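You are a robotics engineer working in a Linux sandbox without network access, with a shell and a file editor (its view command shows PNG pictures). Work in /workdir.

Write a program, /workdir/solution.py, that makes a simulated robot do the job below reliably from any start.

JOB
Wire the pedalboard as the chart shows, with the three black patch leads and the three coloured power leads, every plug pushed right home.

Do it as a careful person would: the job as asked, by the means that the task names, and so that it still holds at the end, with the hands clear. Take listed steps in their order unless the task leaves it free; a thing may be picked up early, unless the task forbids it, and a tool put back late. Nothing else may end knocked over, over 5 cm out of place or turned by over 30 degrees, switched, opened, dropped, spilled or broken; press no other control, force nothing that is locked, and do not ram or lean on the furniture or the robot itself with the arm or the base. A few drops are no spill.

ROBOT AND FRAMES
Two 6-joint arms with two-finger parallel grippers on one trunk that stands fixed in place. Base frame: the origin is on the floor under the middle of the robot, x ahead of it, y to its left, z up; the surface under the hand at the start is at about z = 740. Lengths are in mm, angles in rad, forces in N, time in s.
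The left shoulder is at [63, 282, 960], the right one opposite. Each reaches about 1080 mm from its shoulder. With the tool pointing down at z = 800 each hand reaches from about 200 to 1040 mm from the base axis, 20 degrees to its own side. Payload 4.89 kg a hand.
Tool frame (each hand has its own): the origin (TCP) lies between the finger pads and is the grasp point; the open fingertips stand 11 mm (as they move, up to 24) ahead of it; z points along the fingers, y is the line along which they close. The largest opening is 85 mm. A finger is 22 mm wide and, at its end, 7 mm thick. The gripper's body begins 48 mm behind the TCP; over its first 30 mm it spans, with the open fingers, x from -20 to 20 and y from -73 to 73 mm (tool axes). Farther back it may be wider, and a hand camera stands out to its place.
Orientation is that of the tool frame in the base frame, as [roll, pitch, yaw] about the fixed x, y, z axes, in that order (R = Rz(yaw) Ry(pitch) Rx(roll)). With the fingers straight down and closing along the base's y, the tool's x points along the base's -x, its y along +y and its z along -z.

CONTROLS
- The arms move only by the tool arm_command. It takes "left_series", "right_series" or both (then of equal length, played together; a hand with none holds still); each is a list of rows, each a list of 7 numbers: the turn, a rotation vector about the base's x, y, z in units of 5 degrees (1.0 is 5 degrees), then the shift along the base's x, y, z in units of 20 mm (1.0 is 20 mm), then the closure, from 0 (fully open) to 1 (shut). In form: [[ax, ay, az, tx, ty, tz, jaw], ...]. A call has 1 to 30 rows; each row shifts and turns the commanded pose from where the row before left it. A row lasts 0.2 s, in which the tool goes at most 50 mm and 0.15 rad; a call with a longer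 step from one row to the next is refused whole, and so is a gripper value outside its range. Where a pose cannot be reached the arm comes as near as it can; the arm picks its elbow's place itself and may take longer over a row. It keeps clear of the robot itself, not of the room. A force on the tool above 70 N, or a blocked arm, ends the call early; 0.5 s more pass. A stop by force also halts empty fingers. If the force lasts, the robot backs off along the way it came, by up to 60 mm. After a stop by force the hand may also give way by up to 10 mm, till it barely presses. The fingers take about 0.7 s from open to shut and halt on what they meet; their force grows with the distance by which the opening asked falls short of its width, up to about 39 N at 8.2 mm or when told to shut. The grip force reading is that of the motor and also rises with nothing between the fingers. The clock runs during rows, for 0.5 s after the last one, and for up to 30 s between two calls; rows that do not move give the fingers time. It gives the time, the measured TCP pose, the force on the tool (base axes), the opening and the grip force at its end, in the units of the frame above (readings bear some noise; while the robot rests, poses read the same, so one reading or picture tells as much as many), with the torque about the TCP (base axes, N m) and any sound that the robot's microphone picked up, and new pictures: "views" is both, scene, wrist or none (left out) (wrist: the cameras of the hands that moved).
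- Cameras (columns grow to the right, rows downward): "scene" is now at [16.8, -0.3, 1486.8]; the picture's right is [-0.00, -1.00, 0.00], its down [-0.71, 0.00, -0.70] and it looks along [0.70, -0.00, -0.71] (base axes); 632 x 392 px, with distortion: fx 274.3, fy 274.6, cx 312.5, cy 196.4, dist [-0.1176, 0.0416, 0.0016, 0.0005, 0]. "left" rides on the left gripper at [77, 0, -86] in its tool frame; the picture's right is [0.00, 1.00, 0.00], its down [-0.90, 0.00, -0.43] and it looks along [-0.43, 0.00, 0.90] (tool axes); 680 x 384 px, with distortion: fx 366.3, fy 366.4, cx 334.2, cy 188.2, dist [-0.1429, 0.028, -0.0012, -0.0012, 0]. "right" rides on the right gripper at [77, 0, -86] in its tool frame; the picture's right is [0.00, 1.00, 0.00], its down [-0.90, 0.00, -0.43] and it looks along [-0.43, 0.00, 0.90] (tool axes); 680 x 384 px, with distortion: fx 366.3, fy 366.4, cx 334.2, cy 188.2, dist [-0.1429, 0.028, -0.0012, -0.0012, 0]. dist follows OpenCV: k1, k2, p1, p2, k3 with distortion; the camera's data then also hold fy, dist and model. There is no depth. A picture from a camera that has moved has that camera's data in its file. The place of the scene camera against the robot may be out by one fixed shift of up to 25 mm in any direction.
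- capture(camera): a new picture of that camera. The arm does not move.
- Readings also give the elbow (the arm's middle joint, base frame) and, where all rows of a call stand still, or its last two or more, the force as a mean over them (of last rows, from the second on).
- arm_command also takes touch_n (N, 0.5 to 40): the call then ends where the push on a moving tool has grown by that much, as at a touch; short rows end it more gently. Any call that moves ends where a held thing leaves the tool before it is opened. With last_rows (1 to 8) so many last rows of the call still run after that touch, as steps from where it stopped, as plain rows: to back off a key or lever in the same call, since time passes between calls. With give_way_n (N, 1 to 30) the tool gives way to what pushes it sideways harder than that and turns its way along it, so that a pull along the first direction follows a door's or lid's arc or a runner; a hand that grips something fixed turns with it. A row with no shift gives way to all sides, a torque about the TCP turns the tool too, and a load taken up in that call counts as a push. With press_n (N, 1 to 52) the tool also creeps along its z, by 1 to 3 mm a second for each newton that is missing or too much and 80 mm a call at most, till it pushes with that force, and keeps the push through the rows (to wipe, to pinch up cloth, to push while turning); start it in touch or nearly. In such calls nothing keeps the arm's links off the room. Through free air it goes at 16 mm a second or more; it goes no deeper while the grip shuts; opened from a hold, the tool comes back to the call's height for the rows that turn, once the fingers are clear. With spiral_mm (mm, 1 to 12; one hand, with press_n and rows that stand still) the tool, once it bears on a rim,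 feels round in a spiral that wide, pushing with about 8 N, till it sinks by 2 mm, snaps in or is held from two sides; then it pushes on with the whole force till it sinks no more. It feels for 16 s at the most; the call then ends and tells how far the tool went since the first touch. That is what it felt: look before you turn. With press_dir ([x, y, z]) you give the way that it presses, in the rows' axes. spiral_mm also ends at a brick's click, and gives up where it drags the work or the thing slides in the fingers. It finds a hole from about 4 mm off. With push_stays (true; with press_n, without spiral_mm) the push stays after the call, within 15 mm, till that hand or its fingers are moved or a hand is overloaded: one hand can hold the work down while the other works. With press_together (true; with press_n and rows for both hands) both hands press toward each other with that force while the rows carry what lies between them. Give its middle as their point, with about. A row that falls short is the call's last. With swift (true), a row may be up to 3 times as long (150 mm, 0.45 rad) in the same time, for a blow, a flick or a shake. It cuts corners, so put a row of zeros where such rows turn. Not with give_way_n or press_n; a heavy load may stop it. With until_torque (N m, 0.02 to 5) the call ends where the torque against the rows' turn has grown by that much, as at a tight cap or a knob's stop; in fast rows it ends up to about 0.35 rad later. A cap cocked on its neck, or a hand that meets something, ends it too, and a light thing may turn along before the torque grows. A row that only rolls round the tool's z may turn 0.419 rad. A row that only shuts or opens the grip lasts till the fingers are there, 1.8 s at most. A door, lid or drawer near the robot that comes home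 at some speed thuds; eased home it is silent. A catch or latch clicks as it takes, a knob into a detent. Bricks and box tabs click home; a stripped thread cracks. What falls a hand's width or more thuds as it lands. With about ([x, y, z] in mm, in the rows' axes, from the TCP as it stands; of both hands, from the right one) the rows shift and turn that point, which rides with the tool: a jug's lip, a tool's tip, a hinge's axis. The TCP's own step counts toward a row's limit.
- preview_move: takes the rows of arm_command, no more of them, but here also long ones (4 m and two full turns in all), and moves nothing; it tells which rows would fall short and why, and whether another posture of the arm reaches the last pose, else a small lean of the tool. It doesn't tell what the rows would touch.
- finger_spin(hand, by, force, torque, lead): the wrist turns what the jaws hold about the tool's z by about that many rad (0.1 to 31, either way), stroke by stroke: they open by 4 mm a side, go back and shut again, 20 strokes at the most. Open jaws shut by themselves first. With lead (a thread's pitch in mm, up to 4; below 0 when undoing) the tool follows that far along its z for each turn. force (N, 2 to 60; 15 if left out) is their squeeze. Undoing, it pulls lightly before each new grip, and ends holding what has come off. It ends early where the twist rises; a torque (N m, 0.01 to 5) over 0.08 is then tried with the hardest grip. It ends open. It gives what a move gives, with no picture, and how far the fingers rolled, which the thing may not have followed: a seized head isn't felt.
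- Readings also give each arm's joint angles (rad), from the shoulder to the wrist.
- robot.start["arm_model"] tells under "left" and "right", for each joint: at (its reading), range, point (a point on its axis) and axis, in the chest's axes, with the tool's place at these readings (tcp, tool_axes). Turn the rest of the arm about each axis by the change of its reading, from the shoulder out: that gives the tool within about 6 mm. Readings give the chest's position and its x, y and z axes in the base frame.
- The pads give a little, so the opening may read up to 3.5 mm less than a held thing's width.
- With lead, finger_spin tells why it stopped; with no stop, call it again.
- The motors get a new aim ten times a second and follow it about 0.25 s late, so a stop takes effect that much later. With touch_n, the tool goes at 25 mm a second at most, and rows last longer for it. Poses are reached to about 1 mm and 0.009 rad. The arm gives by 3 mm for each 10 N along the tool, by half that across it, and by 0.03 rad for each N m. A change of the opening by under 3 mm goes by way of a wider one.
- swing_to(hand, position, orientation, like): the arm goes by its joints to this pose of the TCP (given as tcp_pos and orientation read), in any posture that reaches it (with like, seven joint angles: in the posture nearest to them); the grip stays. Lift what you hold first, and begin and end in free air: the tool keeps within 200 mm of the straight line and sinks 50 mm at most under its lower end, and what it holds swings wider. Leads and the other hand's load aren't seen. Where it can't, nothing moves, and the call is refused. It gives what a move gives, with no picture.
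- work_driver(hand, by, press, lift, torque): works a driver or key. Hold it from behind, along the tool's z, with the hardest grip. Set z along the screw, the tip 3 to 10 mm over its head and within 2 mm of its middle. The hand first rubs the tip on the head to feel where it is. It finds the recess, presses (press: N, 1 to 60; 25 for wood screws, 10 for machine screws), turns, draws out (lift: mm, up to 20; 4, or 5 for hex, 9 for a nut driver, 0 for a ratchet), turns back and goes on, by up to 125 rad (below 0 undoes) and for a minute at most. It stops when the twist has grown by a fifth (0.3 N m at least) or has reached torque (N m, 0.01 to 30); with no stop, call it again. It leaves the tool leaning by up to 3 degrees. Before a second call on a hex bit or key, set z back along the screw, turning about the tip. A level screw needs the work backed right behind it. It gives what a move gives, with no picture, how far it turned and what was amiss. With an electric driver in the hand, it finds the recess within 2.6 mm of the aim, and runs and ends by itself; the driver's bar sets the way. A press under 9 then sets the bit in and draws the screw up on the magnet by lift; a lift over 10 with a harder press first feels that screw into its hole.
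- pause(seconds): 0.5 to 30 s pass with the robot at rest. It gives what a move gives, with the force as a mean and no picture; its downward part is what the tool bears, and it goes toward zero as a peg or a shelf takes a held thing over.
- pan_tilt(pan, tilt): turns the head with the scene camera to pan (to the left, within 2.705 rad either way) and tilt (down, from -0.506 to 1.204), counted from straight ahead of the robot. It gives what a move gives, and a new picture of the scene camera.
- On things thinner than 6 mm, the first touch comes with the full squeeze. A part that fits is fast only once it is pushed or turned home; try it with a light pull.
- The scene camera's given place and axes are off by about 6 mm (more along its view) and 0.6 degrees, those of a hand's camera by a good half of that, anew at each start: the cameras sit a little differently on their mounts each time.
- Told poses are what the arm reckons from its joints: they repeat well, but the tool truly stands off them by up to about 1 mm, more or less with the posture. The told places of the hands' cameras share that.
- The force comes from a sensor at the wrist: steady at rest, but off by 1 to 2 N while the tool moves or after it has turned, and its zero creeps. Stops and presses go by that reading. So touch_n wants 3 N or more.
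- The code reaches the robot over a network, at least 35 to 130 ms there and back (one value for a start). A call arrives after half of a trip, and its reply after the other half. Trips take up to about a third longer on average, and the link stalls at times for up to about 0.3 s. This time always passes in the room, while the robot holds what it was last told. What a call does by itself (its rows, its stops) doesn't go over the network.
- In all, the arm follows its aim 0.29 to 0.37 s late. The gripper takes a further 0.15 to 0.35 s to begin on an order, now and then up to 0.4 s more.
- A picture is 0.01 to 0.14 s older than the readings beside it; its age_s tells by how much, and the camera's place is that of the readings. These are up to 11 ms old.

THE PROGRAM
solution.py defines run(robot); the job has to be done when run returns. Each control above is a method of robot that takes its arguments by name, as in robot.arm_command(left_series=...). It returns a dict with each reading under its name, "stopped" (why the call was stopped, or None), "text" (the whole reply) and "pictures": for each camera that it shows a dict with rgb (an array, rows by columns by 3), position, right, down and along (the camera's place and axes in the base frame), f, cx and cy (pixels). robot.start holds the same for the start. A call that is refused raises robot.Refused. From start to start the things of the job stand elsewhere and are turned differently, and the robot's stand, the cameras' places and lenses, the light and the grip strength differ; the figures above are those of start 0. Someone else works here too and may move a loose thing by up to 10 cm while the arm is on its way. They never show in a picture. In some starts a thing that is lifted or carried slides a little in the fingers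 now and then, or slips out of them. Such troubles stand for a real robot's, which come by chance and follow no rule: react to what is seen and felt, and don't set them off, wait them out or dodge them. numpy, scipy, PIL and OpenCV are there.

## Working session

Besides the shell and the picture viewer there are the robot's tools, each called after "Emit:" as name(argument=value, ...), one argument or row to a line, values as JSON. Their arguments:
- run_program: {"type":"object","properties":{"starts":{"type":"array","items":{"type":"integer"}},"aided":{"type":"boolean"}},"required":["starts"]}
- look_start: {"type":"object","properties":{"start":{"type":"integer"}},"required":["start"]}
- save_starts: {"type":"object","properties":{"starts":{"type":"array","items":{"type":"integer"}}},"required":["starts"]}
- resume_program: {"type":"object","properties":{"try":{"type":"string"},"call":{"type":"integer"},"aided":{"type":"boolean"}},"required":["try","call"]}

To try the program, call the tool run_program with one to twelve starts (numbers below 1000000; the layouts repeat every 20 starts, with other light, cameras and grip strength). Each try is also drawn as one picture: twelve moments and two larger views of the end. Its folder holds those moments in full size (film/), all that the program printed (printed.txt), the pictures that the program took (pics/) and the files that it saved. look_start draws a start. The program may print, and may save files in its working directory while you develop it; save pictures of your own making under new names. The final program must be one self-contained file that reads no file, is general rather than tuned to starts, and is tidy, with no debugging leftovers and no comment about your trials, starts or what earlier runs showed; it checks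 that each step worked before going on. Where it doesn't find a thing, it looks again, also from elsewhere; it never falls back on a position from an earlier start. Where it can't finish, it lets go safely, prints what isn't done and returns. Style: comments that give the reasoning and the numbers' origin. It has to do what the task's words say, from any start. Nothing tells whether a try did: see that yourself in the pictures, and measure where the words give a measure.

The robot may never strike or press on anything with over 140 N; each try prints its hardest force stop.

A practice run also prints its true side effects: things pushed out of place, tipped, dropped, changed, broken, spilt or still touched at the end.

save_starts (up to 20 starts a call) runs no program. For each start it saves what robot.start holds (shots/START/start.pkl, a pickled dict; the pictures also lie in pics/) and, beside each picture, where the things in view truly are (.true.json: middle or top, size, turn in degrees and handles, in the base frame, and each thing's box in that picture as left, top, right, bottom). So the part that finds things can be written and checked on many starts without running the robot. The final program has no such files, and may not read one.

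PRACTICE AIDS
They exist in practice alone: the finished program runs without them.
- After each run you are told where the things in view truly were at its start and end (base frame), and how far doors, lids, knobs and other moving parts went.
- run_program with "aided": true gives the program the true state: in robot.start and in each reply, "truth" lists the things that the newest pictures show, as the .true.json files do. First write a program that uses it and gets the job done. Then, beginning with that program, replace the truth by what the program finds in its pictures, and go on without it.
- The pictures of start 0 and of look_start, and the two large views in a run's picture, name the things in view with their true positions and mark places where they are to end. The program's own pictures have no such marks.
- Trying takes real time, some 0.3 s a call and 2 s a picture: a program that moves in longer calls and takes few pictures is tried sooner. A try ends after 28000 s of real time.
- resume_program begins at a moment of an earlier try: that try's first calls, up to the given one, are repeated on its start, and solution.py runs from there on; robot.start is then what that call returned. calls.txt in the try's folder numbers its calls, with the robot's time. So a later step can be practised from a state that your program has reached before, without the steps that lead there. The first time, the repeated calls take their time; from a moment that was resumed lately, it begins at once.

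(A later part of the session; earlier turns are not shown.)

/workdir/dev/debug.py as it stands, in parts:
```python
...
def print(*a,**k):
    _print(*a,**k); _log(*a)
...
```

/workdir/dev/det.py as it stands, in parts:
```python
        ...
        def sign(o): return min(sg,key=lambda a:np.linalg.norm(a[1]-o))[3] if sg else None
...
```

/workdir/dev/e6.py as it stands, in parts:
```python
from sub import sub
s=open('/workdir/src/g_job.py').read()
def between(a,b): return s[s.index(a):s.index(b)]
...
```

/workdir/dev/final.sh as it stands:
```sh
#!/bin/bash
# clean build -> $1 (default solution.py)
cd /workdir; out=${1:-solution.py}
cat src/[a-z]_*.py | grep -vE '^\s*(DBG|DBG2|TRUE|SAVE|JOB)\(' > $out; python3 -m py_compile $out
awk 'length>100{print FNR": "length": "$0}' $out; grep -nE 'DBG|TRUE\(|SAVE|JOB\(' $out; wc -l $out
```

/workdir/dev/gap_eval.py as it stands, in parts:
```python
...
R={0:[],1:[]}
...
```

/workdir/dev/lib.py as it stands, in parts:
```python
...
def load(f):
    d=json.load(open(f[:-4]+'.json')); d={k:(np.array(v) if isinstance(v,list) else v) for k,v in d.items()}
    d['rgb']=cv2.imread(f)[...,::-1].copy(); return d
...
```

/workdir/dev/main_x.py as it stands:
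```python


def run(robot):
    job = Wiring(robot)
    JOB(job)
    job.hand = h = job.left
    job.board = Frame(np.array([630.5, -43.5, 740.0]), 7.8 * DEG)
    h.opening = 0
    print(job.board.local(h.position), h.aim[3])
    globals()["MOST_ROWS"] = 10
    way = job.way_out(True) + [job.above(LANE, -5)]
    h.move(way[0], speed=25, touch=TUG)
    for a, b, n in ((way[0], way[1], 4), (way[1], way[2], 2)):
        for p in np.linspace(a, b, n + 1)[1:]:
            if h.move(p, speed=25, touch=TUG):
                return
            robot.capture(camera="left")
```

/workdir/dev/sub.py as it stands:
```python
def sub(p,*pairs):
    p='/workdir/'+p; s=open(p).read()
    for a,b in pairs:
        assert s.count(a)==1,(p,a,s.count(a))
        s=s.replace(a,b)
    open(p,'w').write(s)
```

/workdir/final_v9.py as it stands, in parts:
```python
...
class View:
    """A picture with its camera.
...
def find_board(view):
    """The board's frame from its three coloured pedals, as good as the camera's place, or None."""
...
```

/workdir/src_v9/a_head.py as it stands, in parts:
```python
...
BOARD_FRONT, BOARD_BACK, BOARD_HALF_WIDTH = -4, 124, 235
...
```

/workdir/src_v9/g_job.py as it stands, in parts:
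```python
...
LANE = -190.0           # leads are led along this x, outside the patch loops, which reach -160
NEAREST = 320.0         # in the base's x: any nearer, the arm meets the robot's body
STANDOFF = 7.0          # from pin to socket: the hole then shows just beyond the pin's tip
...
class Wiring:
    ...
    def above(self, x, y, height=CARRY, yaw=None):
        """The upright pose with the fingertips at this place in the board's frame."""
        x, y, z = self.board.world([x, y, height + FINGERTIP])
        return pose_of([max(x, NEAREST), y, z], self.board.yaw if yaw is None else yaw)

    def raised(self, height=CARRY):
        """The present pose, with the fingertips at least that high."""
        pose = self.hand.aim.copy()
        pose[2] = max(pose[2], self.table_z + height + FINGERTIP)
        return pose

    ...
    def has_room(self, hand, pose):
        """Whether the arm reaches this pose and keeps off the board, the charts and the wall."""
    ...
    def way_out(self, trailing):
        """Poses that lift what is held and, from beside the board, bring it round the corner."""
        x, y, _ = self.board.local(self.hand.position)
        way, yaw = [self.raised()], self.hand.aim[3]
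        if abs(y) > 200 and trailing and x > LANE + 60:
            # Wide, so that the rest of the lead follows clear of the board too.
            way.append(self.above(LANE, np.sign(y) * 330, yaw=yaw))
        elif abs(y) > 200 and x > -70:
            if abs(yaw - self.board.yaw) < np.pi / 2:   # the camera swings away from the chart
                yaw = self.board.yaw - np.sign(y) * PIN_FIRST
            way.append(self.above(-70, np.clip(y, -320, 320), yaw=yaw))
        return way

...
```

```bash
cd /workdir && ls dev shots | head -150 | tr '\n' ' '; ls shots/0 shots/0/pics; python3 -c "
import json
print(json.load(open('shots/0/pics/000_scene.true.json')))" | cut -c1-1500
```

```text
dev: after.py base0.py brief.py cam0.py debug.py det.py e1.py e2.py e3.py e4.py e5.py e6.py ends.py extremes.py final.sh gap_eval.py lib.py m1.py m2.py m_drift.py main_pa.py main_rs.py main_shift.py main_x.py mk.sh off.py rs.py sheet.py sub.py t1.py t10.py t11.py t12.py t13.py t14.py t15.py t16.py t17.py t2.py t3.py t4.py t5.py t6.py t7.py t8.py t9.py vs.py wait_eval.py x_force.py x_survey.py  shots: 0 1 10 11 12 13 14 15 16 17 18 19 2 200 201 202 203 204 205 206 207 208 209 210 211 212 213 214 215 216 217 218 219 220 221 222 223 224 225 226 227 228 229 230 231 232 233 234 235 236 237 238 239 240 241 242 243 244 245 246 247 248 249 250 251 252 253 254 255 256 257 258 259 260 261 262 263 264 265 266 267 268 269 270 271 272 273 274 275 276 277 278 279 280 281 282 283 shots/0:
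pics
start.pkl

shots/0/pics:
000_left.json
000_left.png
000_left.true.json
000_right.json
000_right.png
000_right.true.json
000_scene.json
000_scene.png
000_scene.true.json
{'time_s': 0.0, 'things': [{'name': 'black patch lead', 'centre': [737.0, 255.0, 744.0], 'corners': [[690.0, 265.0, 743.0], [690.0, 244.0, 743.0], [795.0, 239.0, 746.0], [795.0, 273.0, 746.0]], 'top_z': 747.0, 'box': [238, 191, 251, 213]}, {'name': 'patch plug', 'centre': [830.0, 273.0, 746.0], 'size': [13.0, 13.0, 74.0], 'yaw': -90.0, 'tilt': 90, 'foot_top_z': [740.0, 753.0], 'box': [242, 179, 246, 191]}, {'name': 'patch plug', 'centre': [830.0, 239.0, 746.0], 'size': [13.0, 13.0, 74.0], 'yaw': -89.0, 'tilt': 90, 'foot_top_z': [740.0, 753.0], 'box': [249, 179, 254, 192]}, {'name': 'black patch lead', 'centre': [735.0, 335.0, 744.0], 'corners': [[687.0, 329.0, 743.0], [791.0, 312.0, 746.0], [794.0, 346.0, 746.0], [689.0, 350.0, 743.0]], 'top_z': 747.0, 'box': [216, 191, 233, 213]}, {'name': 'patch plug', 'centre': [829.0, 343.0, 746.0], 'size': [13.0, 13.0, 74.0], 'yaw': -96.0, 'tilt': 90, 'foot_top_z': [740.0, 753.0], 'box': [224, 179, 230, 191]}, {'name': 'patch plug', 'centre': [826.0, 309.0, 746.0], 'size': [13.0, 13.0, 74.0], 'yaw': -95.0, 'tilt': 90, 'foot_top_z': [740.0, 753.0], 'box': [232, 180, 238, 192]}, {'name': 'black patch lead', 'centre': [841.0, 367.0, 744.0], 'corners': [[794.0, 360.0, 743.0], [899.0, 347.0, 746.0], [897.0, 381.0, 746.0], [797.0, 385.0, 742.0]], 'top_z': 747.0, 'box': [217, 175, 230, 194]}, {'name': 'patch plug', 'centre': [932.0, 383.0, 746.0], 'size': [13.0, 13.0, 74.0], 'yaw': -86.0, 'tilt': 90, 'foot_top_z': [740.0, 753.0], 'box': [221, 1
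```

```bash
cd /workdir && python3 - <<'E'
import glob,re,numpy as np
rows=[]
for f in sorted(glob.glob('runs/0[123]*_start*/log.txt')):
    if int(f[5:8])<17: continue
    for l in open(f):
        if "'touch_n': 7.0" in l:
            m=re.search(r'> (\d+) .*p=(\[.*?\]) F=(\[.*?\]) w=([\d.]+)',l)
            if not m: continue
            F=np.array(eval(m[3])); rows.append((np.linalg.norm(F),f.split('/')[1],m[1],m[2],F,m[4],'force' in l.split('g=')[1]))
a=np.array([r[0] for r in rows]); print(len(a),len({r[1] for r in rows}),np.percentile(a,[50,90,99,99.9]))
for r in rows:
    if r[0]>4.0: print(round(r[0],1),*r[1:])
E
```

```text
4206 81 [0.81240384 1.69852814 4.84608026 8.99687685]
6.8 017_start40 163 [567.4, -104.8, 823.9] [ 3.4 -5.8  1.1] 10.0 True
4.3 017_start40 247 [568.6, -334.4, 824.1] [ 1.8 -3.9  0.6] 10.0 False
4.9 018_start45 55 [555.3, -11.9, 823.5] [ 4.5 -0.8 -1.7] 2.8 True
9.2 019_start67 137 [701.9, 100.1, 814.0] [ 1.9 -4.  -8.1] 3.0 True
10.4 019_start67 171 [675.3, 106.1, 817.9] [ 6.7 -4.  -6.9] 3.0 True
9.7 019_start67 205 [666.2, 129.8, 818.7] [ 5.2 -5.7 -5.9] 3.0 True
6.6 019_start67 248 [654.1, 153.3, 819.3] [ 2.5 -4.1 -4.6] 3.0 True
5.3 020_start85 190 [584.4, -194.2, 823.8] [ 1.1 -0.6 -5.1] 10.1 False
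4.1 020_start88 344 [484.2, 81.4, 824.5] [ 2.9  2.6 -1.2] 2.8 True
5.1 020_start88 363 [554.0, 188.4, 811.4] [ 4.1  0.  -3. ] 1.2 True
4.7 020_start88 378 [480.7, 102.4, 823.6] [ 4.2  1.7 -1.4] 4.0 True
5.0 020_start88 393 [474.2, 78.5, 824.6] [ 4.3  2.3 -1. ] 2.0 True
5.3 020_start88 459 [491.0, 166.5, 823.4] [ 5.   0.7 -1.7] 2.0 True
5.0 023_start100 44 [661.2, -64.5, 823.9] [-2.5 -2.4 -3.6] 12.8 False
4.5 023_start100 85 [665.0, 45.1, 822.9] [-2.1 -2.4 -3.2] 12.8 False
5.2 023_start100 126 [681.8, 136.5, 823.6] [-2.  -2.6 -4. ] 12.8 False
5.7 023_start101 364 [558.7, -211.3, 823.4] [ 4.8  1.1 -2.9] 1.9 True
5.3 023_start103 157 [725.5, -290.3, 823.9] [ 0.1 -0.5  5.3] 9.7 False
6.6 023_start103 158 [724.1, -290.3, 823.3] [ 0.3 -0.2  6.6] 9.7 True
4.8 023_start103 263 [673.8, -188.9, 824.3] [-0.3  0.6 -4.8] 10.1 False
6.8 023_start103 264 [735.5, -119.9, 824.8] [-0.1  0.2 -6.8] 10.1 True
5.5 023_start103 281 [708.3, -126.4, 824.4] [-0.7  0.6 -5.4] 10.1 False
7.3 023_start103 310 [714.9, -24.5, 824.5] [ 1.  -0.4  7.2] 10.1 True
6.6 023_start103 385 [597.0, -152.4, 823.7] [0.4 0.1 6.6] 10.1 True
5.8 023_start103 464 [592.8, -149.9, 823.4] [ 0.4 -0.6  5.8] 10.1 False
6.8 023_start103 465 [598.9, -190.4, 823.4] [ 0.2 -0.8  6.7] 10.1 True
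4.9 023_start103 530 [808.2, -275.0, 823.6] [ 0.4 -0.3  4.9] 10.1 False
6.7 023_start103 531 [719.2, -262.6, 823.4] [ 0.4 -0.8  6.6] 10.1 False
4.9 023_start103 621 [827.7, -340.8, 823.9] [1.2 0.4 4.7] 10.1 False
6.5 023_start103 622 [759.9, -307.2, 823.3] [ 0.1 -0.2  6.5] 10.1 True
7.2 023_start103 624 [624.2, -317.4, 823.3] [-1.2  0.9 -7. ] 10.1 True
4.7 023_start103 776 [645.7, -99.3, 823.9] [ 3.   3.4 -1.2] 2.5 False
4.9 023_start103 777 [643.8, -107.7, 824.3] [ 3.1  3.7 -1. ] 2.5 True
5.9 023_start103 912 [694.6, -137.5, 822.4] [ 0.4 -0.7  5.8] 9.7 False
6.5 023_start103 930 [645.4, -75.6, 825.1] [-0.8  0.6 -6.4] 9.7 True
4.8 023_start103 931 [519.2, -141.4, 824.6] [ 0.5 -0.3 -4.8] 9.7 False
7.2 023_start103 949 [676.6, -52.5, 824.5] [-0.3  1.  -7.1] 10.1 True
6.1 023_start104 42 [606.9, 7.6, 823.6] [ 3.5  2.4 -4.4] 12.9 False
5.5 023_start104 85 [611.5, 113.1, 823.2] [ 3.   2.1 -4.1] 12.9 False
6.0 023_start104 127 [621.9, 210.3, 823.2] [ 3.4  1.9 -4.6] 12.9 False
6.2 023_start107 153 [707.4, 83.6, 822.3] [ 4.2 -1.6 -4.2] 4.0 True
6.2 023_start107 208 [693.8, 141.4, 822.9] [ 4.6 -1.9 -3.7] 4.3 True
4.2 023_start108 194 [532.1, -19.3, 825.3] [-0.1  3.5  2.3] 9.7 False
5.1 023_start113 272 [429.8, -112.6, 823.1] [ 4.9 -0.7 -1.3] 1.6 True
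5.6 023_start113 292 [450.9, -99.9, 822.6] [ 4.5 -1.4 -3. ] 1.6 True
9.2 032_start103 2 [646.0, -107.2, 825.7] [ 8.6  2.8 -1.6] 28.4 True
9.1 033_start103 1 [646.1, -107.2, 826.5] [ 8.6  2.5 -1.7] 28.4 True
4.2 037_start409 4 [710.0, 249.0, 823.1] [ 2.8 -1.2 -2.9] 12.8 False
5.8 037_start409 5 [705.5, 249.0, 823.0] [ 4.5 -2.1 -2.9] 12.8 False
8.5 037_start409 7 [657.8, 249.8, 822.7] [ 6.6 -1.5 -5.2] 12.8 False
8.3 037_start409 8 [609.3, 252.0, 823.3] [ 7.9 -1.7 -1.7] 12.8 False
```

```bash
cd /workdir && python3 - <<'E'
import json,numpy as np
np.set_printoptions(precision=0,suppress=True,linewidth=200)
for s in range(20):
    T=json.load(open(f'shots/{s}/pics/000_scene.true.json'))['things']
    b=[t for t in T if t['name']=='pedalboard'][0]
    yaw=np.radians(b['yaw']+90); R=np.array([[np.cos(yaw),-np.sin(yaw)],[np.sin(yaw),np.cos(yaw)]])
    o=np.array(b['centre'][:2])-R@[60,0]
    out=[]
    for t in T:
        if 'lead' in t['name']:
            c=(np.array(t['corners'])[:,:2]-o)@R
            k=np.argmin(abs(c[:,1]))
            if abs(c[k,1])<275 and c[:,0].max()>-30: out.append(f"{t['name'][:5]} {c.round().astype(int).tolist()}")
    print(s,*out,sep='  ')
E
```

```text
Traceback (most recent call last):
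  File "<stdin>", line 5, in <module>
IndexError: list index out of range
```

```bash
cd /workdir && python3 - <<'E'
import json,numpy as np,glob
np.set_printoptions(precision=0,suppress=True,linewidth=200)
for s in range(20):
    T={}
    for k in (0,200,220,240,260,280,300):
      for f in glob.glob(f'shots/{s+k}/pics/000_*.true.json'):
        for t in json.load(open(f))['things']:
            T.setdefault((t['name'],tuple(np.round(np.array(t['centre'][:2])/10))),t)
    T=list(T.values())
    b=[t for t in T if t['name']=='pedalboard']
    if not b: print(s,'no board'); continue
    b=b[0]
    yaw=np.radians(b['yaw']%180-90); R=np.array([[np.cos(yaw),-np.sin(yaw)],[np.sin(yaw),np.cos(yaw)]])
    o=np.array(b['centre'][:2])-R@[60,0]
    out=[]
    for t in T:
        if 'lead' in t['name'] and 'corners' in t:
            c=(np.array(t['corners'])[:,:2]-o)@R
            k=np.argmin(abs(c[:,1]))
            if abs(c[k,1])<265 and c[:,0].max()>-30: out.append(f"{t['name'][:5]} {c.round().astype(int).tolist()}")
    print(s,*out,sep='  ')
E
```

```text
0 no board
1
2 no board
3 no board
4 no board
5
6 no board
7 no board
8 no board
9 no board
10 no board
11 no board
12 no board
13 no board
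14 no board
15  green [[-96, -209], [-3, -291], [19, -264], [-79, -188]]
16  green [[42, -268], [156, -313], [167, -281], [50, -244]]
17 no board
18 no board
19 no board
```

```bash
cd /workdir && cat > dev/lay.py <<'E'
import json,numpy as np,glob,pickle,sys
sys.path.insert(0,'/workdir')
import final_v9 as S
L={}
for s in range(20):
    T={}; B=[]
    for k in (0,200,220,240,260,280,300):
      for f in glob.glob(f'shots/{s+k}/pics/000_*.true.json'):
        for t in json.load(open(f))['things']:
            T.setdefault((t['name'],tuple(np.round(np.array(t['centre'][:2])/10))),t)
      try: st=pickle.load(open(f'shots/{s+k}/start.pkl','rb'))
      except OSError: continue
      b=S.find_board(S.View(st['pictures']['scene']))
      if b: B.append([*b.origin[:2],b.yaw])
    b=np.median(B,0); L[s]=(b,list(T.values()))
    R=np.array([[np.cos(b[2]),-np.sin(b[2])],[np.sin(b[2]),np.cos(b[2])]])
    out=[]
    for t in T.values():
        if 'lead' in t['name'] and 'corners' in t:
            c=(np.array(t['corners'])[:,:2]-b[:2])@R
            k=np.argmin(abs(c[:,1]))
            if abs(c[k,1])<270 and c[:,0].max()>-30: out.append(f"{t['name'][:5]} {c.round().astype(int).tolist()}")
    print(s,len(B),*sorted(set(out)),sep='  ')
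pickle.dump(L,open('dev/layouts.pkl','wb'))
E
python3 dev/lay.py
```

```text
0  7  black [[-93, 279], [-92, 258], [13, 260], [11, 293]]
1  7
2  7  black [[-77, 260], [-70, 240], [31, 266], [21, 299]]  green [[-58, -274], [60, -309], [68, -277], [-53, -249]]
3  7  blue  [[-120, -260], [37, -324], [70, -293], [-108, -231]]
4  7  blue  [[-108, -261], [73, -309], [81, -275], [-100, -239]]
5  7
6  7  blue  [[21, -309], [187, -356], [197, -323], [32, -269]]
7  7
8  7  orang [[140, -235], [214, -319], [336, -255], [201, -163]]
9  7  black [[96, 239], [103, 215], [204, 245], [190, 275]]  blue  [[-62, -221], [86, -325], [111, -301], [-49, -201]]
10  7
11  7
12  7
13  7  black [[-84, 278], [-77, 253], [23, 263], [19, 297]]
14  7  black [[4, 300], [104, 269], [112, 302], [9, 321]]
15  7  green [[-89, -208], [3, -290], [25, -264], [-72, -188]]
16  7  green [[43, -269], [157, -314], [169, -282], [52, -244]]
17  7  green [[-128, -263], [-9, -297], [-2, -265], [-122, -238]]
18  7  green [[50, -267], [51, -293], [175, -293], [174, -259]]
19  7
```

```bash
cd /workdir && python3 - <<'E'
import sys; sys.path.insert(0,'dev')
from sub import sub
sub('src/g_job.py',
('''        way, yaw = [self.raised()], self.hand.aim[3]
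        if abs(y) > 200 and trailing and x > LANE + 60:
            # Wide, so that the rest of the lead follows clear of the board too.
            way.append(self.above(LANE, np.sign(y) * 330, yaw=yaw))
''','''        way, yaw = [self.raised()], self.hand.aim[3]
        # A cable that runs under the board's back corner would hook it, unless drawn out sideways.
        aside = self.above(x, np.sign(y) * WIDE, yaw=yaw)
        if x > BOARD_BACK and abs(y) < WIDE and self.has_room(self.hand, aside):
            way.append(aside)
        if abs(y) > 200 and trailing and x > LANE + 60:
            way.append(self.above(LANE, np.sign(y) * WIDE, yaw=yaw))
'''),
('''NEAREST = 320.0 ''','''WIDE = 330.0            # and along this y, so that a trailing plug follows clear of the board too
NEAREST = 320.0 '''))
E
grep -n "WIDE\|^LANE" src/g_job.py; dev/mk.sh dev/main_x.py; sed -i 's/for a, b, n in ((way\[0\], way\[1\], 4), (way\[1\], way\[2\], 2)):/for a, b, n in ((way[0], way[1], 1), (way[1], way[2], 4)):/' dev/main_x.py; dev/mk.sh dev/main_x.py
```

```text
7:LANE = -190.0           # leads are led along this x, outside the patch loops, which reach -160
8:WIDE = 330.0            # and along this y, so that a trailing plug follows clear of the board too
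330:        aside = self.above(x, np.sign(y) * WIDE, yaw=yaw)
331:        if x > BOARD_BACK and abs(y) < WIDE and self.has_room(self.hand, aside):
334:            way.append(self.above(LANE, np.sign(y) * WIDE, yaw=yaw))
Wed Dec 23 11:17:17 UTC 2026
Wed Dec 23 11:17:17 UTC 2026
```

Emit:
resume_program(
  try="035_start409",
  call=65,
)

```text
start 409: the program ran to its end; ended at 208 s after 21 calls; force stops 0; side effects: pb plug chorus in is still touched; picture: runs/038_start409/film.png
truly, at the start (base frame, mm): black patch lead middle [727.0, 220.0, 744.0]; patch plug middle [797.0, 281.0, 746.0], turned -56.0 degrees; patch plug middle [816.0, 253.0, 746.0], turned -56.0 degrees; black patch lead middle [552.0, 302.0, 744.0]; patch plug middle [638.0, 342.0, 747.0], turned -76.0 degrees; patch plug middle [646.0, 308.0, 746.0], turned -76.0 degrees; black patch lead middle [701.0, 382.0, 744.0]; patch plug middle [771.0, 445.0, 746.0], turned -59.0 degrees; patch plug middle [789.0, 416.0, 746.0], turned -59.0 degrees; green power lead middle [467.0, -204.0, 743.0]; green power plug middle [555.0, -221.0, 745.0], turned -112.0 degrees; green power plug middle [542.0, -253.0, 745.0], turned -112.0 degrees; blue power lead middle [674.0, -292.0, 742.0]; orange power lead middle [677.0, -446.0, 742.0]; orange power plug middle [826.0, -441.0, 745.0], turned -81.0 degrees; pedalboard middle [689.0, -35.0, 779.0], turned -82.0 degrees
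truly, at the end (base frame, mm): black patch lead middle [326.0, 231.0, 773.0]; patch plug middle [411.0, 267.0, 747.0], turned -70.0 degrees; patch plug middle [406.0, 264.0, 806.0], turned -56.0 degrees; black patch lead middle [543.0, -146.0, 776.0]; patch plug middle [631.0, -109.0, 783.0], turned -82.0 degrees; patch plug middle [638.0, -155.0, 783.0], turned -82.0 degrees; black patch lead middle [701.0, 382.0, 744.0]; patch plug middle [789.0, 416.0, 746.0], turned -59.0 degrees; green power lead middle [467.0, -204.0, 743.0]; green power plug middle [555.0, -221.0, 745.0], turned -112.0 degrees; green power plug middle [542.0, -253.0, 745.0], turned -112.0 degrees; blue power lead middle [674.0, -292.0, 742.0]; blue power plug middle [788.0, -333.0, 745.0], turned -127.0 degrees; blue power plug middle [768.0, -360.0, 745.0], turned -127.0 degrees; orange power lead middle [677.0, -446.0, 742.0]; orange power plug middle [821.0, -407.0, 745.0], turned -81.0 degrees
[214.1 263.5  24.4] 0.5935920609359884
```

```bash
cd /workdir && cat runs/038_start409/log.txt | grep -v cap | cut -c1-130 | head -12; python3 -c "
import cv2,numpy as np,glob
fs=sorted(glob.glob('runs/038_start409/pics/*_left.png'))[1:5]
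ims=[cv2.imread(f)[::-1,::-1] for f in fs]
ims=[(255*(i/255.)**.7).astype(np.uint8) for i in ims]
cv2.imwrite('v/a.png',cv2.resize(np.vstack([np.hstack(ims[:2]),np.hstack(ims[2:])]),None,fx=.7,fy=.7,interpolation=cv2.INTER_AREA))"
```

```text
[214.1 263.5  24.4] 0.5935920609359884
> 1 t=177.2 r=6 arm l n=10 {'touch_n': 7.0} p=[806.8, 246.5, 813.3] F=[-1.4, -1.2, -3.1] w=12.8 g=32.1  
> 2 t=178.3 r=7 arm l n=2 {'touch_n': 7.0} p=[806.6, 246.1, 822.8] F=[-1.8, -1.0, -2.3] w=12.8 g=31.9  
> 3 t=181.0 r=13 arm l n=10 {'touch_n': 7.0} p=[800.9, 294.0, 824.5] F=[-0.2, 0.5, 0.2] w=12.8 g=31.5  
> 4 t=182.5 r=16 arm l n=4 {'touch_n': 7.0} p=[798.3, 312.3, 824.1] F=[-0.4, -0.1, -0.8] w=12.8 g=31.3  
> 6 t=185.3 r=25 arm l n=10 {'touch_n': 7.0} p=[750.3, 306.0, 823.7] F=[0.8, 0.4, 0.0] w=12.8 g=31.5  
> 7 t=188.0 r=30 arm l n=10 {'touch_n': 7.0} p=[702.2, 299.3, 824.0] F=[0.0, 0.3, -0.3] w=12.8 g=32.1  
> 8 t=188.8 r=32 arm l n=1 {'touch_n': 7.0} p=[697.9, 298.5, 823.9] F=[-0.5, -0.1, -0.1] w=12.8 g=32.4  
> 10 t=191.6 r=40 arm l n=10 {'touch_n': 7.0} p=[650.3, 292.3, 824.1] F=[0.7, 0.1, 0.0] w=12.8 g=31.8  
> 11 t=194.3 r=46 arm l n=10 {'touch_n': 7.0} p=[602.8, 285.6, 823.6] F=[-0.6, 0.8, 0.0] w=12.8 g=31.9  
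> 12 t=195.2 r=49 arm l n=1 {'touch_n': 7.0} p=[597.7, 285.6, 823.4] F=[0.0, -0.6, -1.1] w=12.8 g=31.7  
> 14 t=197.9 r=56 arm l n=10 {'touch_n': 7.0} p=[550.2, 279.0, 823.9] F=[-0.2, 0.7, -0.5] w=12.8 g=31.6  
```

View /workdir/v/a.png

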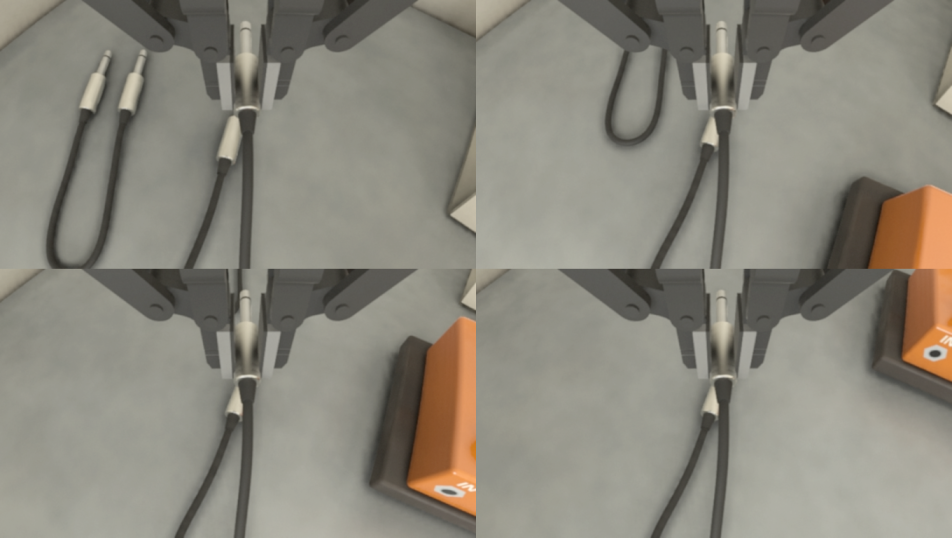

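```bash
cd /workdir && dev/final.sh && cp solution.py final_v10.py && rm -rf src_v10 && cp -r src src_v10 && diff final_v9.py solution.py
```

```text
1532 solution.py
852a853
> WIDE = 330.0            # and along this y, so that a trailing plug follows clear of the board too
1169a1171,1174
>         # A cable that runs under the board's back corner would hook it, unless drawn out sideways.
>         aside = self.above(x, np.sign(y) * WIDE, yaw=yaw)
>         if x > BOARD_BACK and abs(y) < WIDE and self.has_room(self.hand, aside):
>             way.append(aside)
1171,1172c1176
<             # Wide, so that the rest of the lead follows clear of the board too.
<             way.append(self.above(LANE, np.sign(y) * 330, yaw=yaw))
---
>             way.append(self.above(LANE, np.sign(y) * WIDE, yaw=yaw))
```

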